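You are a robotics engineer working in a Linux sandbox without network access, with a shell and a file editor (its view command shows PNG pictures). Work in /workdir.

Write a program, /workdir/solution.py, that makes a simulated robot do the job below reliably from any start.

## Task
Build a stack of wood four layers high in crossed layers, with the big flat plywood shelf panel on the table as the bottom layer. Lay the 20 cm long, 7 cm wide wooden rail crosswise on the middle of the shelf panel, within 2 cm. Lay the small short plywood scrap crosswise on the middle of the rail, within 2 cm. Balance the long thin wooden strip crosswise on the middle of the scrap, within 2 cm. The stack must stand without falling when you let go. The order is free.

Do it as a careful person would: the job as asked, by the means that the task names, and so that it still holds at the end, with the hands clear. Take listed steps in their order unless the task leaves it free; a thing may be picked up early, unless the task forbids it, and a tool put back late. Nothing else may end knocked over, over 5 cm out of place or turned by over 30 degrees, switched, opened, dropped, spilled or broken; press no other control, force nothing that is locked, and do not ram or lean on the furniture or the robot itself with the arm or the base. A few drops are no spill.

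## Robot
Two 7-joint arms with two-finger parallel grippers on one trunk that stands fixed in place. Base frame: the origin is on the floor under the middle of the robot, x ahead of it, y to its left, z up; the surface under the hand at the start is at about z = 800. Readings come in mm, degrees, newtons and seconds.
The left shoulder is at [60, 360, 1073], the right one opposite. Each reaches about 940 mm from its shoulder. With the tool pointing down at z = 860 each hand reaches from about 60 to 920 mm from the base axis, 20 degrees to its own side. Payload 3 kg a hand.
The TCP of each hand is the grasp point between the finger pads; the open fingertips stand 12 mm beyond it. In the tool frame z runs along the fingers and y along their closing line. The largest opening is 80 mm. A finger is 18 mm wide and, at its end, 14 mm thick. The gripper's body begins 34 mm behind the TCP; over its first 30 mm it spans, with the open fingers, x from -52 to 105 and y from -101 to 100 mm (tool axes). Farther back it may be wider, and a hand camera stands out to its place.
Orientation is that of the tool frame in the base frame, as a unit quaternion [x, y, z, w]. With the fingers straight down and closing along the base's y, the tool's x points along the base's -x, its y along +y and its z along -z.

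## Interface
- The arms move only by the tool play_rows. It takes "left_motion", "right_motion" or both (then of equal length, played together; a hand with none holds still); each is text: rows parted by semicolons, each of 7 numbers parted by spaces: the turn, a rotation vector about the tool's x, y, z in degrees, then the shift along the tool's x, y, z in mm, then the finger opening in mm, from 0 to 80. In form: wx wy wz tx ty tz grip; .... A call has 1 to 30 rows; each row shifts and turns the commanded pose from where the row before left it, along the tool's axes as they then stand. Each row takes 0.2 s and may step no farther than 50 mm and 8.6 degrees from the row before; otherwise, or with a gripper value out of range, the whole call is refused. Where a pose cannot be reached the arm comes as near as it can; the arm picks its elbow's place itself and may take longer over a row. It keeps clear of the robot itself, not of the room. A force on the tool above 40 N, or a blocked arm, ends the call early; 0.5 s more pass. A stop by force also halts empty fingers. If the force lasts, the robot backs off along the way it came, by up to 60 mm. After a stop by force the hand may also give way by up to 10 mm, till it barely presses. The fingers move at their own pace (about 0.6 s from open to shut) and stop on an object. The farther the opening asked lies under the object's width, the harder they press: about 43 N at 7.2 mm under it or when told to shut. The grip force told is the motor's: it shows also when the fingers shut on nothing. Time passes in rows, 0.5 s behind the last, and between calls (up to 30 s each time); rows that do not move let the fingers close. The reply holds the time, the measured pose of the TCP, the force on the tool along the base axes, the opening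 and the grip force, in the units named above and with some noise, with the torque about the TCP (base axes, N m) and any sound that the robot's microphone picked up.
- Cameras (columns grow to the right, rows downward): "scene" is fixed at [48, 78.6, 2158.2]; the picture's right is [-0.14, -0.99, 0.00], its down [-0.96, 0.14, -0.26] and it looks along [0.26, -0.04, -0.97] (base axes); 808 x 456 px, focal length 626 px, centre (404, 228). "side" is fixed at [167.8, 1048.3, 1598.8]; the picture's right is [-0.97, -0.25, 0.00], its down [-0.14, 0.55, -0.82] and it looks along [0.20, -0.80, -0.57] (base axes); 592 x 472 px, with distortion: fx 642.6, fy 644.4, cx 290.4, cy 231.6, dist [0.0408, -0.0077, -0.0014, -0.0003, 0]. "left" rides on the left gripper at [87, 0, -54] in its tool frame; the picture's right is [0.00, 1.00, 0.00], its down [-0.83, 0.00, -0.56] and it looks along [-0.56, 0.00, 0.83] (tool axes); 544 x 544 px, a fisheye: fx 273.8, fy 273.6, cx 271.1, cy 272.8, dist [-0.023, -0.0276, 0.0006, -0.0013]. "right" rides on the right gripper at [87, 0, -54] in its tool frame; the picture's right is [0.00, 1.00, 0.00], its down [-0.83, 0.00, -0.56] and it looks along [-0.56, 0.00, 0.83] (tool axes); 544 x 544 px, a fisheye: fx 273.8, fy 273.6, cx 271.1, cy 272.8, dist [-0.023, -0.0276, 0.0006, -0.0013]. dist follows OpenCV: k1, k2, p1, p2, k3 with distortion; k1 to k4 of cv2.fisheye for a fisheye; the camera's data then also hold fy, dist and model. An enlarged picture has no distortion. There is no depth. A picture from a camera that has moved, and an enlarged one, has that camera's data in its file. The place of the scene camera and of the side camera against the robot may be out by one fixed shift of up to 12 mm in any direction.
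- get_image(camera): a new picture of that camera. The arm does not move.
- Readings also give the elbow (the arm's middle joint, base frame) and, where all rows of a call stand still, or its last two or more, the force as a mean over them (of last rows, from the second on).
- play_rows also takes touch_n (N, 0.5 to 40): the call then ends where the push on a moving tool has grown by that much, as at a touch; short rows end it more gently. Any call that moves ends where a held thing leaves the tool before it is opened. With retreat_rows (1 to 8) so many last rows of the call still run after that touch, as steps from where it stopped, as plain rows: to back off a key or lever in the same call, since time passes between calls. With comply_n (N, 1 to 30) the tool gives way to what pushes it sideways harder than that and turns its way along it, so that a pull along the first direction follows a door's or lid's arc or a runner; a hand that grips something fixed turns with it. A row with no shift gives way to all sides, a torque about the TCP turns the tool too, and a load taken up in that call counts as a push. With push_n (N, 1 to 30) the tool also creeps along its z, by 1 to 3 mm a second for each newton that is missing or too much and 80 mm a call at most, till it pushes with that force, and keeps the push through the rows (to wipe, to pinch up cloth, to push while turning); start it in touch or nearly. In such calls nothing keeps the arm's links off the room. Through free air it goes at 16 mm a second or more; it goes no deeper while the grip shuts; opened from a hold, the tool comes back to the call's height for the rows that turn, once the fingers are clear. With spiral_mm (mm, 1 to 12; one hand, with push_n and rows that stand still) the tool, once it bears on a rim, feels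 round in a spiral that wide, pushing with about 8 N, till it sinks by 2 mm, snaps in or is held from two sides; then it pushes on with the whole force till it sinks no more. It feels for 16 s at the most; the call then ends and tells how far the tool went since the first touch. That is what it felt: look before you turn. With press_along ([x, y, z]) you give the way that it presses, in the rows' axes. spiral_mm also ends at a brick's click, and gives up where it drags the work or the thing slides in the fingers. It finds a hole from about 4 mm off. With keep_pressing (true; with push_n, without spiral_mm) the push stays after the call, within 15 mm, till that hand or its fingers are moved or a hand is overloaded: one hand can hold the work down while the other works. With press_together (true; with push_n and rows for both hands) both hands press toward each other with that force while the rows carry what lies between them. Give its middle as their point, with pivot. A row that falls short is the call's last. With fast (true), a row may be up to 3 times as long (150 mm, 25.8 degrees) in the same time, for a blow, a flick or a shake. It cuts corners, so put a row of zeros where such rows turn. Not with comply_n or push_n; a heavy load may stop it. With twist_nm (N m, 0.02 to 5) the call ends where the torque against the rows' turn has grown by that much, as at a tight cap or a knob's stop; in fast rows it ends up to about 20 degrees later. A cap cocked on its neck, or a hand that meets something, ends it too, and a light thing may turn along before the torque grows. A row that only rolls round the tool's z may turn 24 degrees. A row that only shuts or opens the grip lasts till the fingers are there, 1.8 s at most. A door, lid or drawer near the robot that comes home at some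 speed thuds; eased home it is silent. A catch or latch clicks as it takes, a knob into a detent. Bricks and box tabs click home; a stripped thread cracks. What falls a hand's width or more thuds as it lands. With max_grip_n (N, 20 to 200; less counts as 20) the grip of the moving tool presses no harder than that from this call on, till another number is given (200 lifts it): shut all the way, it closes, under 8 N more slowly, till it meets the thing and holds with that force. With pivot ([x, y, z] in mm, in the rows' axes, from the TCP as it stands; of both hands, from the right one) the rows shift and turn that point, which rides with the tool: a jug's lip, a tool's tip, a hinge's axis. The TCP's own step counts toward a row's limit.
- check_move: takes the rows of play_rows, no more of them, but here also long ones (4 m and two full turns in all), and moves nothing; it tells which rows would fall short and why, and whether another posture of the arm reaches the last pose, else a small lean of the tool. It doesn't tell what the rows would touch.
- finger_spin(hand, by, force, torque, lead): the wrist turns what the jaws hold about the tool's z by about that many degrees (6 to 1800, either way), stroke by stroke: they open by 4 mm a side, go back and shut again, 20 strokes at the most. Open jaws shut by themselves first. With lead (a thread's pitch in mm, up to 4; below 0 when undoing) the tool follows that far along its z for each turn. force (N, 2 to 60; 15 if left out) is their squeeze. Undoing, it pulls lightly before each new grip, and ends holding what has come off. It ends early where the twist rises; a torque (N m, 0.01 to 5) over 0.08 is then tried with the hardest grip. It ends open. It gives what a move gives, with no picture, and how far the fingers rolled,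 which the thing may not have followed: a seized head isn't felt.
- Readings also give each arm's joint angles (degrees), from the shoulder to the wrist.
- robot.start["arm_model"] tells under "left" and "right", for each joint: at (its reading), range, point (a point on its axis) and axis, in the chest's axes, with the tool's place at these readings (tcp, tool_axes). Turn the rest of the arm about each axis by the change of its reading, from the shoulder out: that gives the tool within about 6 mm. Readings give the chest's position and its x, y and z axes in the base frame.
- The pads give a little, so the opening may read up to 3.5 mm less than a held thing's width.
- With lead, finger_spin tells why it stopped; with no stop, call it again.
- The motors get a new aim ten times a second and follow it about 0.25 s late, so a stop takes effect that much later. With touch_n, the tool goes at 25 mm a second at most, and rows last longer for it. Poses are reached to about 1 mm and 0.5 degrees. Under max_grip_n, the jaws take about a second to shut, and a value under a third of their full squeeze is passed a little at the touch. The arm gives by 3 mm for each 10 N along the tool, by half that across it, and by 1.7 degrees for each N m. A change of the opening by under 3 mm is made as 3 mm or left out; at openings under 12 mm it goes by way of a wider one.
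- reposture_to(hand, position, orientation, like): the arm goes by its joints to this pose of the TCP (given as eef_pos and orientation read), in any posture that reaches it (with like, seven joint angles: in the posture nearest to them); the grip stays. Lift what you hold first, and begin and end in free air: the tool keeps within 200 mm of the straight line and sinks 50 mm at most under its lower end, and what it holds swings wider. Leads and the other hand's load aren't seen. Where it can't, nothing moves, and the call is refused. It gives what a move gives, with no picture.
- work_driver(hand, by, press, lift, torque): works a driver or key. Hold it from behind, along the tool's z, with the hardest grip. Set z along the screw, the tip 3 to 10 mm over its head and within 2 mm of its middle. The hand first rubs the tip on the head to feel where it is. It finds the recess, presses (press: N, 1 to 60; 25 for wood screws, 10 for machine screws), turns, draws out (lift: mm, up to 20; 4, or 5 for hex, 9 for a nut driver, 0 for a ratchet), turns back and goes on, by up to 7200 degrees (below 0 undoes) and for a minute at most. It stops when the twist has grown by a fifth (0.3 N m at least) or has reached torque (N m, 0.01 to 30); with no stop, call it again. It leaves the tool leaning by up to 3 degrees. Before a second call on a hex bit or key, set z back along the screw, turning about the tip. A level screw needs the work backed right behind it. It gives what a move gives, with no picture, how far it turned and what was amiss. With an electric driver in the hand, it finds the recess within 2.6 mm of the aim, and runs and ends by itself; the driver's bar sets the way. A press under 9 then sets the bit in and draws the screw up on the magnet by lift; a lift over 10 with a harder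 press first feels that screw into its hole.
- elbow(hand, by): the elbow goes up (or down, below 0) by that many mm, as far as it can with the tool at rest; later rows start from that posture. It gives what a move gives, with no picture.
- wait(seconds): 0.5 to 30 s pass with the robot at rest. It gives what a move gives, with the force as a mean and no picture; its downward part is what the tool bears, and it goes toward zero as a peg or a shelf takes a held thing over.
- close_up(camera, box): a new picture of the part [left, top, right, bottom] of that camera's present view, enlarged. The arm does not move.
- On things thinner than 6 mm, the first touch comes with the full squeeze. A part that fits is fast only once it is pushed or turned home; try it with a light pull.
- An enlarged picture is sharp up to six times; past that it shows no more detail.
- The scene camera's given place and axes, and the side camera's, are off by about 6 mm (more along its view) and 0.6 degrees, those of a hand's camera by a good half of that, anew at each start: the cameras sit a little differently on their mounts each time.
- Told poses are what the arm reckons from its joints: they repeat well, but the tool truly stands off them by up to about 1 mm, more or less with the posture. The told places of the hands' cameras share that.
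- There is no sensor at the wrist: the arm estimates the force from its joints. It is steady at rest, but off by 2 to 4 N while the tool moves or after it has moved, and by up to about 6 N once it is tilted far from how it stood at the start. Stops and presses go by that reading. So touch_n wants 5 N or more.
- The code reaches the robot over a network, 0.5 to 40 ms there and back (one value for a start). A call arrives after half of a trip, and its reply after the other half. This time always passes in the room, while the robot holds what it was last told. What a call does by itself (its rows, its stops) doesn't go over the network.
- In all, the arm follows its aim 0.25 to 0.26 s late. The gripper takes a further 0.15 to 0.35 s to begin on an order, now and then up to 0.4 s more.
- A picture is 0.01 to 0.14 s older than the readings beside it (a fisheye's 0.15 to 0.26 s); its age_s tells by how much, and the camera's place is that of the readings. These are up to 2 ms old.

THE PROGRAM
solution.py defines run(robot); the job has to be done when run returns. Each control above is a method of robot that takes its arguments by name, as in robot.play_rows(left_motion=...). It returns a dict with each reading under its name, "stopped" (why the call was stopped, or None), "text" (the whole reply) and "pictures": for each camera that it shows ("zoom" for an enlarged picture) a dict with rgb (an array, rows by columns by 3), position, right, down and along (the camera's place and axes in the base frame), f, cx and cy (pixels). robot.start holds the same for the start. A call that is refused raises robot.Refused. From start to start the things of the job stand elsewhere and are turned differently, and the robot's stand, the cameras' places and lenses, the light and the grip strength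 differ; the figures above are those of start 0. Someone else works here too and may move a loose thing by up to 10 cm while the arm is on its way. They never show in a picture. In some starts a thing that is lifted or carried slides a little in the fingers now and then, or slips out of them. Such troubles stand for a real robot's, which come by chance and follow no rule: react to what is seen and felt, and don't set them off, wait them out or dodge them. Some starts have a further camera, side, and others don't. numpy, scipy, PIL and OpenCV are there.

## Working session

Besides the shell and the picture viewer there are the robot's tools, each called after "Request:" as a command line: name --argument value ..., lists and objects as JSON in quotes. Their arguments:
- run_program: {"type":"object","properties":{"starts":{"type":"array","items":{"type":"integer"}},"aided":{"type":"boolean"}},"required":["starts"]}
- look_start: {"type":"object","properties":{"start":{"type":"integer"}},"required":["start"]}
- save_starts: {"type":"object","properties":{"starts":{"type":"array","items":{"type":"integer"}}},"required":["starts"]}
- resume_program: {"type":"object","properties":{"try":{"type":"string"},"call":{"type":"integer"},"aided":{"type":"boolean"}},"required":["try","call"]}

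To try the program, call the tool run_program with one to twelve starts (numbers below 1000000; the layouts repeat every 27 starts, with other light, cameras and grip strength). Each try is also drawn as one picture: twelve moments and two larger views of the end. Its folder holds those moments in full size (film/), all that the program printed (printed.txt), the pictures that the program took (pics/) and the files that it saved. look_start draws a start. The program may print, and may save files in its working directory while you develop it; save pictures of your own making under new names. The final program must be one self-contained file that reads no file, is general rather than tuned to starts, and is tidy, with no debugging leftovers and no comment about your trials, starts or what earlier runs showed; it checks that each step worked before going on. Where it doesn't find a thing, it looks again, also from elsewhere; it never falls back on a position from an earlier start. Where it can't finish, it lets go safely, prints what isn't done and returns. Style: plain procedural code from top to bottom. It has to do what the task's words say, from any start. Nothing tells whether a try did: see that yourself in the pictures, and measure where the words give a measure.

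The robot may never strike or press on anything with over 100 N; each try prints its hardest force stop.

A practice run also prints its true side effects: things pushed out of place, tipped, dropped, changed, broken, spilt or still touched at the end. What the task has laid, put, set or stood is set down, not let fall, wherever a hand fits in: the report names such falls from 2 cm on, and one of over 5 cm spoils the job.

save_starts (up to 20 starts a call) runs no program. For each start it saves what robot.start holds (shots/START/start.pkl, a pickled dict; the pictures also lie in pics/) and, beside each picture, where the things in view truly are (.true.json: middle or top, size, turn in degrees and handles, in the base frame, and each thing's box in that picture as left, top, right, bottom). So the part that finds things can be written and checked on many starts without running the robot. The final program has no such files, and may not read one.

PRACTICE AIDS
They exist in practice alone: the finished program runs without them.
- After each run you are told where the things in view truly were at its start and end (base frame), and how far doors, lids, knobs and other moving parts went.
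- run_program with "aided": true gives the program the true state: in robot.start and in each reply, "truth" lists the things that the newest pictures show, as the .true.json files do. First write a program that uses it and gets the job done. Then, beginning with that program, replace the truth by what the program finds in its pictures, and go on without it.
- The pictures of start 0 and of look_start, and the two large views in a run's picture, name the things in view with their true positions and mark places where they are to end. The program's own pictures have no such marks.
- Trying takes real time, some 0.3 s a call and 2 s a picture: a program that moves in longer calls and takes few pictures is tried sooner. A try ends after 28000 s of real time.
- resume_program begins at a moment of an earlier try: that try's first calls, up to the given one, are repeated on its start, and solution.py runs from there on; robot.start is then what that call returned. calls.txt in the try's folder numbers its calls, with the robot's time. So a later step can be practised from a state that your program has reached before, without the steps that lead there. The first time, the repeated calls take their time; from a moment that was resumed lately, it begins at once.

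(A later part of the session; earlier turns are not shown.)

Request:
run_program --starts '[153,146,138,136,137,139,140,142,143]'

```text
start 153: the program ran to its end; ended at 179 s after 91 calls; force stops 0; side effects: none; picture: runs/017_start153/film.png
truly, at the start (base frame, mm): fir rail middle [357.0, 123.0, 809.0], turned -180.0 degrees; plywood shelf panel middle [360.0, -170.0, 809.0], turned 90.0 degrees; plywood scrap middle [441.0, 369.0, 809.0], turned 180.0 degrees; fir trim strip middle [408.0, 243.0, 806.0], turned 180.0 degrees; brad nailer middle [556.0, 59.0, 966.0], turned 78.0 degrees; beige brad nailer trigger middle [550.0, 31.0, 960.0], slid to -0.0 (shut 0.0, open 7.0); pack two left latch middle [506.0, 17.0, 824.0], turned to -0.0 degrees (shut 0.0, open 8.0); battery pack middle [545.0, 9.0, 821.0], turned 78.0 degrees; beige brad nailer depth dial middle [597.0, 149.0, 1068.0], turned to 90.0 degrees (shut 0.0, open 180.0); beige brad nailer safety tip middle [582.0, 182.0, 1058.0], slid to -0.0 (shut 0.0, open 7.0); pack two right latch middle [584.0, 1.0, 824.0], turned to -0.0 degrees (shut 0.0, open 8.0); beige impact driver square bit middle [677.0, 42.0, 1008.0], turned to 0.0 degrees (shut 0.0, open 360.0); tape measure middle [515.0, 165.0, 833.0], turned 160.0 degrees; glue bottle middle [645.0, -56.0, 817.0], turned -12.0 degrees; glue bottle cap middle [659.0, 10.0, 817.0], turned -12.0 degrees; screw carton lid middle [656.0, 217.0, 1035.0], turned to 147.1 degrees (shut 0.0, open 175.0)
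truly, at the end (base frame, mm): fir rail middle [361.0, -167.0, 827.0], turned 179.0 degrees; plywood shelf panel middle [360.0, -170.0, 809.0], turned 90.0 degrees; plywood scrap middle [361.0, -167.0, 845.0], turned 90.0 degrees; fir trim strip middle [361.0, -165.0, 860.0], turned 180.0 degrees; beige brad nailer trigger middle [550.0, 31.0, 960.0], slid to -0.0 (shut 0.0, open 7.0); brad nailer middle [556.0, 59.0, 966.0], turned 78.0 degrees; pack two left latch middle [506.0, 17.0, 824.0], turned to -0.0 degrees (shut 0.0, open 8.0); battery pack middle [545.0, 9.0, 821.0], turned 78.0 degrees; pack two right latch middle [584.0, 1.0, 824.0], turned to -0.0 degrees (shut 0.0, open 8.0); beige brad nailer depth dial middle [597.0, 149.0, 1068.0], turned to 90.0 degrees (shut 0.0, open 180.0); beige impact driver square bit middle [677.0, 42.0, 1008.0], turned to 0.0 degrees (shut 0.0, open 360.0); beige brad nailer safety tip middle [582.0, 182.0, 1058.0], slid to -0.0 (shut 0.0, open 7.0); glue bottle middle [645.0, -56.0, 817.0], turned -12.0 degrees; tape measure middle [515.0, 165.0, 833.0], turned 160.0 degrees; beige impact driver direction switch middle [733.0, -61.0, 971.0], slid to 4.0 (shut -4.0, open 4.0); glue bottle cap middle [659.0, 10.0, 817.0], turned -12.0 degrees
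truly, parts that move: beige brad nailer trigger slides from 0 (shut) to 7 (open) mm: -0 at the start, -0 to -0 on the way, -0 at the end; pack two left latch turns from 0 (shut) to 8 (open) degrees: -0 at the start, -0 to -0 on the way, -0 at the end; beige brad nailer depth dial turns from 0 (shut) to 180 (open) degrees: 90 at the start, 90 to 90 on the way, 90 at the end; beige brad nailer safety tip slides from 0 (shut) to 7 (open) mm: -0 at the start, -0 to -0 on the way, -0 at the end; pack two right latch turns from 0 (shut) to 8 (open) degrees: -0 at the start, -0 to -0 on the way, -0 at the end; beige impact driver square bit turns from 0 (shut) to 360 (open) degrees: 0 at the start, 0 to 0 on the way, 0 at the end; screw carton lid turns from 0 (shut) to 175 (open) degrees: 147.1 at the start, 147.1 to 147.1 on the way, 147.1 at the end; screw carton second flap turns from 0 (shut) to 170 (open) degrees: 36 at the start, 36 to 36 on the way, 36 at the end
The stack stands.

start 146: the program ran to its end; ended at 263 s after 139 calls; force stops 0; side effects: none; picture: runs/017_start146/film.png
truly, at the start (base frame, mm): fir rail middle [343.0, 185.0, 809.0], turned -180.0 degrees; plywood shelf panel middle [313.0, -192.0, 809.0], turned 85.0 degrees; plywood scrap middle [391.0, 368.0, 809.0], turned -180.0 degrees; fir trim strip middle [478.0, 267.0, 806.0], turned 180.0 degrees; beige impact driver direction switch middle [733.0, -61.0, 971.0], slid to 4.0 (shut -4.0, open 4.0); impact driver middle [738.0, -61.0, 942.0], turned 120.0 degrees; beige impact driver trigger middle [735.0, -57.0, 949.0], slid to -0.0 (shut 0.0, open 7.0); beige impact driver square bit middle [677.0, 42.0, 1008.0], turned to 0.0 degrees (shut 0.0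, open 360.0); brad nailer middle [556.0, 59.0, 966.0], turned 78.0 degrees; beige brad nailer trigger middle [550.0, 31.0, 960.0], slid to -0.0 (shut 0.0, open 7.0); pack one left latch middle [710.0, -91.0, 824.0], turned to -0.0 degrees (shut 0.0, open 8.0); glue bottle middle [645.0, -56.0, 817.0], turned -12.0 degrees; battery pack middle [744.0, -71.0, 821.0], turned 120.0 degrees; glue bottle cap middle [659.0, 10.0, 817.0], turned -12.0 degrees; pack two right latch middle [584.0, 1.0, 824.0], turned to -0.0 degrees (shut 0.0, open 8.0); pack one right latch middle [778.0, -51.0, 824.0], turned to -0.0 degrees (shut 0.0, open 8.0)
truly, at the end (base frame, mm): fir rail middle [313.0, -189.0, 827.0], turned 175.0 degrees; plywood shelf panel middle [313.0, -192.0, 809.0], turned 85.0 degrees; plywood scrap middle [313.0, -190.0, 845.0], turned 85.0 degrees; fir trim strip middle [312.0, -188.0, 860.0], turned 175.0 degrees; beige brad nailer trigger middle [550.0, 31.0, 960.0], slid to -0.0 (shut 0.0, open 7.0); brad nailer middle [556.0, 59.0, 966.0], turned 78.0 degrees; pack two left latch middle [506.0, 17.0, 824.0], turned to -0.0 degrees (shut 0.0, open 8.0); battery pack middle [545.0, 9.0, 821.0], turned 78.0 degrees; beige brad nailer depth dial middle [597.0, 149.0, 1068.0], turned to 90.0 degrees (shut 0.0, open 180.0); glue bottle middle [645.0, -56.0, 817.0], turned -12.0 degrees; beige impact driver square bit middle [677.0, 42.0, 1008.0], turned to 0.0 degrees (shut 0.0, open 360.0); tape measure middle [515.0, 165.0, 833.0], turned 160.0 degrees; beige brad nailer safety tip middle [582.0, 182.0, 1058.0], slid to -0.0 (shut 0.0, open 7.0); glue bottle cap middle [659.0, 10.0, 817.0], turned -12.0 degrees; beige impact driver direction switch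 middle [733.0, -61.0, 971.0], slid to 4.0 (shut -4.0, open 4.0); beige impact driver trigger middle [735.0, -57.0, 949.0], slid to -0.0 (shut 0.0, open 7.0)
truly, parts that move: beige impact driver direction switch slides from -4 (shut) to 4 (open) mm: 4 at the start, 4 to 4 on the way, 4 at the end; beige impact driver trigger slides from 0 (shut) to 7 (open) mm: -0 at the start, -0 to -0 on the way, -0 at the end; beige impact driver square bit turns from 0 (shut) to 360 (open) degrees: 0 at the start, 0 to 0 on the way, 0 at the end; beige brad nailer trigger slides from 0 (shut) to 7 (open) mm: -0 at the start, -0 to -0 on the way, -0 at the end; pack one left latch turns from 0 (shut) to 8 (open) degrees: -0 at the start, -0 to -0 on the way, -0 at the end; pack two right latch turns from 0 (shut) to 8 (open) degrees: -0 at the start, -0 to -0 on the way, -0 at the end; pack one right latch turns from 0 (shut) to 8 (open) degrees: -0 at the start, -0 to -0 on the way, -0 at the end; beige brad nailer safety tip slides from 0 (shut) to 7 (open) mm: -0 at the start, -0 to -0 on the way, -0 at the end
The stack stands.

start 138: the program ran to its end; ended at 233 s after 115 calls; force stops 0; side effects: none; picture: runs/017_start138/film.png
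truly, at the start (base frame, mm): fir rail middle [363.0, 159.0, 809.0], turned -180.0 degrees; plywood shelf panel middle [368.0, -147.0, 809.0], turned 97.0 degrees; plywood scrap middle [727.0, 340.0, 809.0], turned -180.0 degrees; fir trim strip middle [543.0, 243.0, 806.0], turned -180.0 degrees; beige impact driver direction switch middle [783.0, -61.0, 971.0], slid to 4.0 (shut -4.0, open 4.0); impact driver middle [788.0, -61.0, 942.0], turned 121.0 degrees; beige impact driver square bit middle [727.0, 42.0, 1008.0], turned to 0.0 degrees (shut 0.0, open 360.0); beige impact driver trigger middle [786.0, -56.0, 949.0], slid to -0.0 (shut 0.0, open 7.0); brad nailer middle [606.0, 60.0, 966.0], turned 78.0 degrees; beige brad nailer trigger middle [600.0, 32.0, 960.0], slid to -0.0 (shut 0.0, open 7.0); beige brad nailer depth dial middle [647.0, 149.0, 1068.0], turned to 90.0 degrees (shut 0.0, open 180.0); glue bottle middle [695.0, -55.0, 817.0], turned -12.0 degrees; pack one left latch middle [760.0, -91.0, 824.0], turned to -0.0 degrees (shut 0.0, open 8.0); screw carton first flap middle [778.0, 148.0, 1030.0], turned to 55.0 degrees (shut 0.0, open 170.0); pack two right latch middle [634.0, 1.0, 824.0], turned to -0.0 degrees (shut 0.0, open 8.0); battery pack middle [794.0, -71.0, 821.0], turned 121.0 degrees
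truly, at the end (base frame, mm): fir rail middle [369.0, -145.0, 827.0], turned -173.0 degrees; plywood shelf panel middle [368.0, -147.0, 809.0], turned 97.0 degrees; plywood scrap middle [369.0, -146.0, 845.0], turned 97.0 degrees; fir trim strip middle [370.0, -147.0, 860.0], turned -173.0 degrees; beige brad nailer trigger middle [600.0, 32.0, 960.0], slid to -0.0 (shut 0.0, open 7.0); brad nailer middle [606.0, 60.0, 966.0], turned 78.0 degrees; pack two left latch middle [556.0, 17.0, 824.0], turned to -0.0 degrees (shut 0.0, open 8.0); battery pack middle [595.0, 9.0, 821.0], turned 78.0 degrees; pack two right latch middle [634.0, 1.0, 824.0], turned to -0.0 degrees (shut 0.0, open 8.0); beige brad nailer depth dial middle [647.0, 149.0, 1068.0], turned to 90.0 degrees (shut 0.0, open 180.0); beige brad nailer safety tip middle [632.0, 182.0, 1058.0], slid to -0.0 (shut 0.0, open 7.0); tape measure middle [565.0, 165.0, 833.0], turned 160.0 degrees; beige impact driver square bit middle [727.0, 42.0, 1008.0], turned to 0.0 degrees (shut 0.0, open 360.0); glue bottle middle [695.0, -55.0, 817.0], turned -12.0 degrees; glue bottle cap middle [709.0, 11.0, 817.0], turned -12.0 degrees; beige impact driver trigger middle [786.0, -56.0, 949.0], slid to -0.0 (shut 0.0, open 7.0)
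truly, parts that move: beige impact driver direction switch slides from -4 (shut) to 4 (open) mm: 4 at the start, 4 to 4 on the way, 4 at the end; beige impact driver square bit turns from 0 (shut) to 360 (open) degrees: 0 at the start, 0 to 0 on the way, 0 at the end; beige impact driver trigger slides from 0 (shut) to 7 (open) mm: -0 at the start, -0 to -0 on the way, -0 at the end; beige brad nailer trigger slides from 0 (shut) to 7 (open) mm: -0 at the start, -0 to -0 on the way, -0 at the end; beige brad nailer depth dial turns from 0 (shut) to 180 (open) degrees: 90 at the start, 90 to 90 on the way, 90 at the end; pack one left latch turns from 0 (shut) to 8 (open) degrees: -0 at the start, -0 to -0 on the way, -0 at the end; screw carton first flap turns from 0 (shut) to 170 (open) degrees: 55 at the start, 55 to 55 on the way, 55 at the end; pack two right latch turns from 0 (shut) to 8 (open) degrees: -0 at the start, -0 to -0 on the way, -0 at the end
The stack stands.

start 136: the program ran to its end; ended at 262 s after 129 calls; force stops 0; side effects: none; picture: runs/017_start136/film.png
truly, at the start (base frame, mm): fir rail middle [376.0, 134.0, 809.0], turned -180.0 degrees; plywood shelf panel middle [410.0, -170.0, 809.0], turned 90.0 degrees; plywood scrap middle [698.0, 368.0, 809.0], turned -180.0 degrees; fir trim strip middle [431.0, 366.0, 806.0], turned 180.0 degrees; brad nailer middle [606.0, 59.0, 966.0], turned 78.0 degrees; beige brad nailer trigger middle [600.0, 31.0, 960.0], slid to -0.0 (shut 0.0, open 7.0); pack two left latch middle [556.0, 17.0, 824.0], turned to -0.0 degrees (shut 0.0, open 8.0); beige brad nailer depth dial middle [647.0, 149.0, 1068.0], turned to 90.0 degrees (shut 0.0, open 180.0); battery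 pack middle [595.0, 9.0, 821.0], turned 78.0 degrees; beige impact driver square bit middle [727.0, 42.0, 1008.0], turned to 0.0 degrees (shut 0.0, open 360.0); beige brad nailer safety tip middle [632.0, 182.0, 1058.0], slid to -0.0 (shut 0.0, open 7.0); pack two right latch middle [634.0, 1.0, 824.0], turned to -0.0 degrees (shut 0.0, open 8.0); tape measure middle [565.0, 165.0, 833.0], turned 160.0 degrees; glue bottle middle [695.0, -56.0, 817.0], turned -12.0 degrees; beige impact driver direction switch middle [783.0, -61.0, 971.0], slid to 4.0 (shut -4.0, open 4.0); beige impact driver trigger middle [785.0, -57.0, 949.0], slid to -0.0 (shut 0.0, open 7.0)
truly, at the end (base frame, mm): fir rail middle [407.0, -171.0, 827.0], turned -180.0 degrees; plywood shelf panel middle [410.0, -170.0, 809.0], turned 90.0 degrees; plywood scrap middle [406.0, -172.0, 845.0], turned 90.0 degrees; fir trim strip middle [406.0, -171.0, 860.0], turned -179.0 degrees; beige brad nailer trigger middle [600.0, 31.0, 960.0], slid to -0.0 (shut 0.0, open 7.0); brad nailer middle [606.0, 59.0, 966.0], turned 78.0 degrees; pack two left latch middle [556.0, 17.0, 824.0], turned to -0.0 degrees (shut 0.0, open 8.0); battery pack middle [595.0, 9.0, 821.0], turned 78.0 degrees; pack two right latch middle [634.0, 1.0, 824.0], turned to -0.0 degrees (shut 0.0, open 8.0); beige brad nailer depth dial middle [647.0, 149.0, 1068.0], turned to 90.0 degrees (shut 0.0, open 180.0); beige impact driver square bit middle [727.0, 42.0, 1008.0], turned to 0.0 degrees (shut 0.0, open 360.0); glue bottle middle [695.0, -56.0, 817.0], turned -12.0 degrees; beige brad nailer safety tip middle [632.0, 182.0, 1058.0], slid to -0.0 (shut 0.0, open 7.0); tape measure middle [565.0, 165.0, 833.0], turned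 160.0 degrees; beige impact driver direction switch middle [783.0, -61.0, 971.0], slid to 4.0 (shut -4.0, open 4.0); glue bottle cap middle [709.0, 10.0, 817.0], turned -12.0 degrees
truly, parts that move: beige brad nailer trigger slides from 0 (shut) to 7 (open) mm: -0 at the start, -0 to -0 on the way, -0 at the end; pack two left latch turns from 0 (shut) to 8 (open) degrees: -0 at the start, -0 to -0 on the way, -0 at the end; beige brad nailer depth dial turns from 0 (shut) to 180 (open) degrees: 90 at the start, 90 to 90 on the way, 90 at the end; beige impact driver square bit turns from 0 (shut) to 360 (open) degrees: 0 at the start, 0 to 0 on the way, 0 at the end; beige brad nailer safety tip slides from 0 (shut) to 7 (open) mm: -0 at the start, -0 to -0 on the way, -0 at the end; pack two right latch turns from 0 (shut) to 8 (open) degrees: -0 at the start, -0 to -0 on the way, -0 at the end; beige impact driver direction switch slides from -4 (shut) to 4 (open) mm: 4 at the start, 4 to 4 on the way, 4 at the end; beige impact driver trigger slides from 0 (shut) to 7 (open) mm: -0 at the start, -0 to -0 on the way, -0 at the end
The stack stands.

start 137: the program ran to its end; ended at 268 s after 139 calls; force stops 0; side effects: none; picture: runs/017_start137/film.png
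truly, at the start (base frame, mm): fir rail middle [413.0, 324.0, 809.0], turned -180.0 degrees; plywood shelf panel middle [410.0, -120.0, 809.0], turned 90.0 degrees; plywood scrap middle [639.0, 304.0, 809.0], turned 180.0 degrees; fir trim strip middle [522.0, 417.0, 806.0], turned 180.0 degrees; brad nailer middle [606.0, 109.0, 966.0], turned 78.0 degrees; beige brad nailer trigger middle [600.0, 81.0, 960.0], slid to -0.0 (shut 0.0, open 7.0); beige brad nailer depth dial middle [647.0, 199.0, 1068.0], turned to 90.0 degrees (shut 0.0, open 180.0); beige brad nailer safety tip middle [632.0, 232.0, 1058.0], slid to -0.0 (shut 0.0, open 7.0); pack two left latch middle [556.0, 67.0, 824.0], turned to -0.0 degrees (shut 0.0, open 8.0); battery pack middle [595.0, 59.0, 821.0], turned 78.0 degrees; beige impact driver square bit middle [727.0, 92.0, 1008.0], turned to 0.0 degrees (shut 0.0, open 360.0); tape measure middle [565.0, 215.0, 833.0], turned 160.0 degrees; screw carton lid middle [706.0, 267.0, 1035.0], turned to 147.1 degrees (shut 0.0, open 175.0); glue bottle middle [695.0, -6.0, 817.0], turned -12.0 degrees; beige impact driver trigger middle [785.0, -7.0, 949.0], slid to -0.0 (shut 0.0, open 7.0); glue bottle cap middle [709.0, 60.0, 817.0], turned -12.0 degrees
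truly, at the end (base frame, mm): fir rail middle [412.0, -120.0, 827.0], turned -180.0 degrees; plywood shelf panel middle [410.0, -120.0, 809.0], turned 90.0 degrees; plywood scrap middle [413.0, -120.0, 845.0], turned 90.0 degrees; fir trim strip middle [412.0, -119.0, 860.0], turned -180.0 degrees; beige brad nailer trigger middle [600.0, 81.0, 960.0], slid to -0.0 (shut 0.0, open 7.0); brad nailer middle [606.0, 109.0, 966.0], turned 78.0 degrees; pack two left latch middle [556.0, 67.0, 824.0], turned to -0.0 degrees (shut 0.0, open 8.0); battery pack middle [595.0, 59.0, 821.0], turned 78.0 degrees; beige brad nailer depth dial middle [647.0, 199.0, 1068.0], turned to 90.0 degrees (shut 0.0, open 180.0); beige impact driver square bit middle [727.0, 92.0, 1008.0], turned to 0.0 degrees (shut 0.0, open 360.0); glue bottle middle [695.0, -6.0, 817.0], turned -12.0 degrees; beige brad nailer safety tip middle [632.0, 232.0, 1058.0], slid to -0.0 (shut 0.0, open 7.0); tape measure middle [565.0, 215.0, 833.0], turned 160.0 degrees; glue bottle cap middle [709.0, 60.0, 817.0], turned -12.0 degrees; beige impact driver trigger middle [785.0, -7.0, 949.0], slid to -0.0 (shut 0.0, open 7.0); impact driver middle [788.0, -11.0, 942.0], turned 120.0 degrees
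truly, parts that move: beige brad nailer trigger slides from 0 (shut) to 7 (open) mm: -0 at the start, -0 to -0 on the way, -0 at the end; beige brad nailer depth dial turns from 0 (shut) to 180 (open) degrees: 90 at the start, 90 to 90 on the way, 90 at the end; beige brad nailer safety tip slides from 0 (shut) to 7 (open) mm: -0 at the start, -0 to -0 on the way, -0 at the end; pack two left latch turns from 0 (shut) to 8 (open) degrees: -0 at the start, -0 to -0 on the way, -0 at the end; beige impact driver square bit turns from 0 (shut) to 360 (open) degrees: 0 at the start, 0 to 0 on the way, 0 at the end; screw carton lid turns from 0 (shut) to 175 (open) degrees: 147.1 at the start, 147.1 to 147.1 on the way, 147.1 at the end; beige impact driver trigger slides from 0 (shut) to 7 (open) mm: -0 at the start, -0 to -0 on the way, -0 at the end; screw carton first flap turns from 0 (shut) to 170 (open) degrees: 55 at the start, 55 to 55 on the way, 55 at the end
The stack stands.

start 139: the program ran to its end; ended at 255 s after 125 calls; force stops 0; side effects: none; picture: runs/017_start139/film.png
truly, at the start (base frame, mm): fir rail middle [426.0, 297.0, 809.0], turned -180.0 degrees; plywood shelf panel middle [372.0, -119.0, 809.0], turned 89.0 degrees; plywood scrap middle [716.0, 356.0, 809.0], turned -180.0 degrees; fir trim strip middle [457.0, 233.0, 806.0], turned -180.0 degrees; brad nailer middle [606.0, 60.0, 966.0], turned 78.0 degrees; beige brad nailer trigger middle [600.0, 32.0, 960.0], slid to -0.0 (shut 0.0, open 7.0); pack two left latch middle [556.0, 17.0, 824.0], turned to -0.0 degrees (shut 0.0, open 8.0); beige brad nailer depth dial middle [647.0, 149.0, 1068.0], turned to 90.0 degrees (shut 0.0, open 180.0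); battery pack middle [595.0, 9.0, 821.0], turned 78.0 degrees; beige brad nailer safety tip middle [632.0, 182.0, 1058.0], slid to -0.0 (shut 0.0, open 7.0); beige impact driver square bit middle [727.0, 42.0, 1008.0], turned to 0.0 degrees (shut 0.0, open 360.0); tape measure middle [565.0, 165.0, 833.0], turned 160.0 degrees; glue bottle middle [695.0, -55.0, 817.0], turned -12.0 degrees; glue bottle cap middle [709.0, 11.0, 817.0], turned -12.0 degrees; beige impact driver direction switch middle [783.0, -61.0, 971.0], slid to 4.0 (shut -4.0, open 4.0); screw carton lid middle [706.0, 217.0, 1035.0], turned to 147.1 degrees (shut 0.0, open 175.0)
truly, at the end (base frame, mm): fir rail middle [372.0, -118.0, 827.0], turned 179.0 degrees; plywood shelf panel middle [372.0, -119.0, 809.0], turned 89.0 degrees; plywood scrap middle [372.0, -119.0, 845.0], turned 90.0 degrees; fir trim strip middle [372.0, -119.0, 860.0], turned 179.0 degrees; brad nailer middle [606.0, 60.0, 966.0], turned 78.0 degrees; pack two left latch middle [556.0, 17.0, 824.0], turned to -0.0 degrees (shut 0.0, open 8.0); battery pack middle [595.0, 9.0, 821.0], turned 78.0 degrees; beige brad nailer depth dial middle [647.0, 149.0, 1068.0], turned to 90.0 degrees (shut 0.0, open 180.0); beige brad nailer safety tip middle [632.0, 182.0, 1058.0], slid to -0.0 (shut 0.0, open 7.0); tape measure middle [565.0, 165.0, 833.0], turned 160.0 degrees; beige impact driver square bit middle [727.0, 42.0, 1008.0], turned to 0.0 degrees (shut 0.0, open 360.0); glue bottle middle [695.0, -55.0, 817.0], turned -12.0 degrees; glue bottle cap middle [709.0, 11.0, 817.0], turned -12.0 degrees; beige impact driver direction switch middle [783.0, -61.0, 971.0], slid to 4.0 (shut -4.0, open 4.0); beige impact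 driver trigger middle [786.0, -56.0, 949.0], slid to -0.0 (shut 0.0, open 7.0); screw carton lid middle [706.0, 217.0, 1035.0], turned to 147.1 degrees (shut 0.0, open 175.0)
truly, parts that move: beige brad nailer trigger slides from 0 (shut) to 7 (open) mm: -0 at the start, -0 to -0 on the way, -0 at the end; pack two left latch turns from 0 (shut) to 8 (open) degrees: -0 at the start, -0 to -0 on the way, -0 at the end; beige brad nailer depth dial turns from 0 (shut) to 180 (open) degrees: 90 at the start, 90 to 90 on the way, 90 at the end; beige brad nailer safety tip slides from 0 (shut) to 7 (open) mm: -0 at the start, -0 to -0 on the way, -0 at the end; beige impact driver square bit turns from 0 (shut) to 360 (open) degrees: 0 at the start, 0 to 0 on the way, 0 at the end; beige impact driver direction switch slides from -4 (shut) to 4 (open) mm: 4 at the start, 4 to 4 on the way, 4 at the end; screw carton lid turns from 0 (shut) to 175 (open) degrees: 147.1 at the start, 147.1 to 147.1 on the way, 147.1 at the end; screw carton second flap turns from 0 (shut) to 170 (open) degrees: 36 at the start, 36 to 36 on the way, 36 at the end
The stack stands.

start 140: the program ran to its end; ended at 184 s after 92 calls; force stops 0; side effects: none; picture: runs/017_start140/film.png
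truly, at the start (base frame, mm): fir rail middle [327.0, 213.0, 809.0], turned -180.0 degrees; plywood shelf panel middle [315.0, -116.0, 809.0], turned 89.0 degrees; plywood scrap middle [605.0, 265.0, 809.0], turned 180.0 degrees; fir trim strip middle [329.0, 368.0, 806.0], turned 180.0 degrees; brad nailer middle [556.0, 59.0, 966.0], turned 78.0 degrees; beige brad nailer trigger middle [550.0, 31.0, 960.0], slid to -0.0 (shut 0.0, open 7.0); pack two left latch middle [506.0, 17.0, 824.0], turned to -0.0 degrees (shut 0.0, open 8.0); beige brad nailer depth dial middle [597.0, 149.0, 1068.0], turned to 90.0 degrees (shut 0.0, open 180.0); battery pack middle [545.0, 9.0, 821.0], turned 78.0 degrees; beige brad nailer safety tip middle [582.0, 182.0, 1058.0], slid to -0.0 (shut 0.0, open 7.0); pack two right latch middle [584.0, 1.0, 824.0], turned to -0.0 degrees (shut 0.0, open 8.0); beige impact driver square bit middle [677.0, 42.0, 1008.0], turned to 0.0 degrees (shut 0.0, open 360.0); tape measure middle [515.0, 165.0, 833.0], turned 160.0 degrees; screw carton lid middle [656.0, 217.0, 1035.0], turned to 147.1 degrees (shut 0.0, open 175.0); glue bottle middle [645.0, -56.0, 817.0], turned -12.0 degrees; beige impact driver direction switch middle [733.0, -61.0, 971.0], slid to 4.0 (shut -4.0, open 4.0)
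truly, at the end (base frame, mm): fir rail middle [315.0, -118.0, 827.0], turned 179.0 degrees; plywood shelf panel middle [315.0, -116.0, 809.0], turned 89.0 degrees; plywood scrap middle [316.0, -119.0, 845.0], turned 88.0 degrees; fir trim strip middle [316.0, -119.0, 860.0], turned 178.0 degrees; brad nailer middle [556.0, 59.0, 966.0], turned 78.0 degrees; pack two left latch middle [506.0, 17.0, 824.0], turned to -0.0 degrees (shut 0.0, open 8.0); battery pack middle [545.0, 9.0, 821.0], turned 78.0 degrees; pack two right latch middle [584.0, 1.0, 824.0], turned to -0.0 degrees (shut 0.0, open 8.0); beige brad nailer depth dial middle [597.0, 149.0, 1068.0], turned to 90.0 degrees (shut 0.0, open 180.0); beige brad nailer safety tip middle [582.0, 182.0, 1058.0], slid to -0.0 (shut 0.0, open 7.0); tape measure middle [515.0, 165.0, 833.0], turned 160.0 degrees; beige impact driver square bit middle [677.0, 42.0, 1008.0], turned to 0.0 degrees (shut 0.0, open 360.0); glue bottle middle [645.0, -56.0, 817.0], turned -12.0 degrees; glue bottle cap middle [659.0, 10.0, 817.0], turned -12.0 degrees; beige impact driver direction switch middle [733.0, -61.0, 971.0], slid to 4.0 (shut -4.0, open 4.0); beige impact driver trigger middle [735.0, -57.0, 949.0], slid to -0.0 (shut 0.0, open 7.0)
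truly, parts that move: beige brad nailer trigger slides from 0 (shut) to 7 (open) mm: -0 at the start, -0 to -0 on the way, -0 at the end; pack two left latch turns from 0 (shut) to 8 (open) degrees: -0 at the start, -0 to -0 on the way, -0 at the end; beige brad nailer depth dial turns from 0 (shut) to 180 (open) degrees: 90 at the start, 90 to 90 on the way, 90 at the end; beige brad nailer safety tip slides from 0 (shut) to 7 (open) mm: -0 at the start, -0 to -0 on the way, -0 at the end; pack two right latch turns from 0 (shut) to 8 (open) degrees: -0 at the start, -0 to -0 on the way, -0 at the end; beige impact driver square bit turns from 0 (shut) to 360 (open) degrees: 0 at the start, 0 to 0 on the way, 0 at the end; screw carton lid turns from 0 (shut) to 175 (open) degrees: 147.1 at the start, 147.1 to 147.1 on the way, 147.1 at the end; beige impact driver direction switch slides from -4 (shut) to 4 (open) mm: 4 at the start, 4 to 4 on the way, 4 at the end
The stack stands.

start 142: the program ran to its end; ended at 229 s after 105 calls; force stops 0; side effects: none; picture: runs/017_start142/film.png
truly, at the start (base frame, mm): fir rail middle [406.0, 396.0, 809.0], turned -180.0 degrees; plywood shelf panel middle [367.0, -100.0, 809.0], turned 94.0 degrees; plywood scrap middle [614.0, 377.0, 809.0], turned 180.0 degrees; fir trim strip middle [535.0, 298.0, 806.0], turned 180.0 degrees; brad nailer middle [606.0, 109.0, 966.0], turned 78.0 degrees; beige brad nailer trigger middle [600.0, 81.0, 960.0], slid to -0.0 (shut 0.0, open 7.0); beige brad nailer depth dial middle [647.0, 199.0, 1068.0], turned to 90.0 degrees (shut 0.0, open 180.0); beige brad nailer safety tip middle [632.0, 232.0, 1058.0], slid to -0.0 (shut 0.0, open 7.0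); pack two left latch middle [556.0, 67.0, 824.0], turned to -0.0 degrees (shut 0.0, open 8.0); battery pack middle [595.0, 59.0, 821.0], turned 78.0 degrees; beige impact driver square bit middle [727.0, 92.0, 1008.0], turned to 0.0 degrees (shut 0.0, open 360.0); pack two right latch middle [634.0, 51.0, 824.0], turned to -0.0 degrees (shut 0.0, open 8.0); tape measure middle [565.0, 215.0, 833.0], turned 160.0 degrees; screw carton lid middle [706.0, 267.0, 1035.0], turned to 147.1 degrees (shut 0.0, open 175.0); glue bottle cap middle [709.0, 60.0, 817.0], turned -12.0 degrees; glue bottle middle [695.0, -6.0, 817.0], turned -12.0 degrees
truly, at the end (base frame, mm): fir rail middle [366.0, -100.0, 827.0], turned -175.0 degrees; plywood shelf panel middle [367.0, -100.0, 809.0], turned 94.0 degrees; plywood scrap middle [367.0, -101.0, 845.0], turned 95.0 degrees; fir trim strip middle [368.0, -101.0, 860.0], turned -175.0 degrees; beige brad nailer trigger middle [600.0, 81.0, 960.0], slid to -0.0 (shut 0.0, open 7.0); brad nailer middle [606.0, 109.0, 966.0], turned 78.0 degrees; pack two left latch middle [556.0, 67.0, 824.0], turned to -0.0 degrees (shut 0.0, open 8.0); battery pack middle [595.0, 59.0, 821.0], turned 78.0 degrees; pack two right latch middle [634.0, 51.0, 824.0], turned to -0.0 degrees (shut 0.0, open 8.0); beige brad nailer depth dial middle [647.0, 199.0, 1068.0], turned to 90.0 degrees (shut 0.0, open 180.0); beige brad nailer safety tip middle [632.0, 232.0, 1058.0], slid to -0.0 (shut 0.0, open 7.0); tape measure middle [565.0, 215.0, 833.0], turned 160.0 degrees; beige impact driver square bit middle [727.0, 92.0, 1008.0], turned to 0.0 degrees (shut 0.0, open 360.0); glue bottle middle [695.0, -6.0, 817.0], turned -12.0 degrees; glue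 bottle cap middle [709.0, 60.0, 817.0], turned -12.0 degrees; beige impact driver direction switch middle [783.0, -11.0, 971.0], slid to 4.0 (shut -4.0, open 4.0)
truly, parts that move: beige brad nailer trigger slides from 0 (shut) to 7 (open) mm: -0 at the start, -0 to -0 on the way, -0 at the end; beige brad nailer depth dial turns from 0 (shut) to 180 (open) degrees: 90 at the start, 90 to 90 on the way, 90 at the end; beige brad nailer safety tip slides from 0 (shut) to 7 (open) mm: -0 at the start, -0 to -0 on the way, -0 at the end; pack two left latch turns from 0 (shut) to 8 (open) degrees: -0 at the start, -0 to -0 on the way, -0 at the end; beige impact driver square bit turns from 0 (shut) to 360 (open) degrees: 0 at the start, 0 to 0 on the way, 0 at the end; pack two right latch turns from 0 (shut) to 8 (open) degrees: -0 at the start, -0 to -0 on the way, -0 at the end; screw carton lid turns from 0 (shut) to 175 (open) degrees: 147.1 at the start, 147.1 to 147.1 on the way, 147.1 at the end; screw carton first flap turns from 0 (shut) to 170 (open) degrees: 55 at the start, 55 to 55 on the way, 55 at the end
The stack stands.

start 143: the program ran to its end; ended at 196 s after 102 calls; force stops 0; side effects: none; picture: runs/017_start143/film.png
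truly, at the start (base frame, mm): fir rail middle [411.0, 186.0, 809.0], turned -180.0 degrees; plywood shelf panel middle [369.0, -170.0, 809.0], turned -88.0 degrees; plywood scrap middle [759.0, 414.0, 809.0], turned 180.0 degrees; fir trim strip middle [410.0, 344.0, 806.0], turned 180.0 degrees; brad nailer middle [606.0, 109.0, 966.0], turned 78.0 degrees; beige brad nailer trigger middle [600.0, 81.0, 960.0], slid to -0.0 (shut 0.0, open 7.0); beige brad nailer depth dial middle [647.0, 199.0, 1068.0], turned to 90.0 degrees (shut 0.0, open 180.0); beige brad nailer safety tip middle [632.0, 232.0, 1058.0], slid to -0.0 (shut 0.0, open 7.0); beige impact driver square bit middle [727.0, 92.0, 1008.0], turned to 0.0 degrees (shut 0.0, open 360.0); pack two left latch middle [556.0, 67.0, 824.0], turned to -0.0 degrees (shut 0.0, open 8.0); battery pack middle [595.0, 59.0, 821.0], turned 78.0 degrees; pack two right latch middle [634.0, 51.0, 824.0], turned to -0.0 degrees (shut 0.0, open 8.0); beige impact driver direction switch middle [783.0, -11.0, 971.0], slid to 4.0 (shut -4.0, open 4.0); beige impact driver trigger middle [785.0, -7.0, 949.0], slid to -0.0 (shut 0.0, open 7.0); impact driver middle [788.0, -11.0, 942.0], turned 120.0 degrees; tape measure middle [565.0, 215.0, 833.0], turned 160.0 degrees
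truly, at the end (base frame, mm): fir rail middle [369.0, -170.0, 827.0], turned -178.0 degrees; plywood shelf panel middle [369.0, -170.0, 809.0], turned -88.0 degrees; plywood scrap middle [369.0, -169.0, 845.0], turned 92.0 degrees; fir trim strip middle [368.0, -170.0, 860.0], turned -178.0 degrees; beige brad nailer trigger middle [600.0, 81.0, 960.0], slid to -0.0 (shut 0.0, open 7.0); brad nailer middle [606.0, 109.0, 966.0], turned 78.0 degrees; pack two left latch middle [556.0, 67.0, 824.0], turned to -0.0 degrees (shut 0.0, open 8.0); battery pack middle [595.0, 59.0, 821.0], turned 78.0 degrees; pack two right latch middle [634.0, 51.0, 824.0], turned to -0.0 degrees (shut 0.0, open 8.0); glue bottle middle [695.0, -6.0, 817.0], turned -12.0 degrees; beige impact driver square bit middle [727.0, 92.0, 1008.0], turned to 0.0 degrees (shut 0.0, open 360.0); beige brad nailer depth dial middle [647.0, 199.0, 1068.0], turned to 90.0 degrees (shut 0.0, open 180.0); tape measure middle [565.0, 215.0, 833.0], turned 160.0 degrees; beige brad nailer safety tip middle [632.0, 232.0, 1058.0], slid to -0.0 (shut 0.0, open 7.0); glue bottle cap middle [709.0, 60.0, 817.0], turned -12.0 degrees; beige impact driver trigger middle [785.0, -7.0, 949.0], slid to -0.0 (shut 0.0, open 7.0)
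truly, parts that move: beige brad nailer trigger slides from 0 (shut) to 7 (open) mm: -0 at the start, -0 to -0 on the way, -0 at the end; beige brad nailer depth dial turns from 0 (shut) to 180 (open) degrees: 90 at the start, 90 to 90 on the way, 90 at the end; beige brad nailer safety tip slides from 0 (shut) to 7 (open) mm: -0 at the start, -0 to -0 on the way, -0 at the end; beige impact driver square bit turns from 0 (shut) to 360 (open) degrees: 0 at the start, 0 to 0 on the way, 0 at the end; pack two left latch turns from 0 (shut) to 8 (open) degrees: -0 at the start, -0 to -0 on the way, -0 at the end; pack two right latch turns from 0 (shut) to 8 (open) degrees: -0 at the start, -0 to -0 on the way, -0 at the end; beige impact driver direction switch slides from -4 (shut) to 4 (open) mm: 4 at the start, 4 to 4 on the way, 4 at the end; beige impact driver trigger slides from 0 (shut) to 7 (open) mm: -0 at the start, -0 to -0 on the way, -0 at the end
The stack stands.
```

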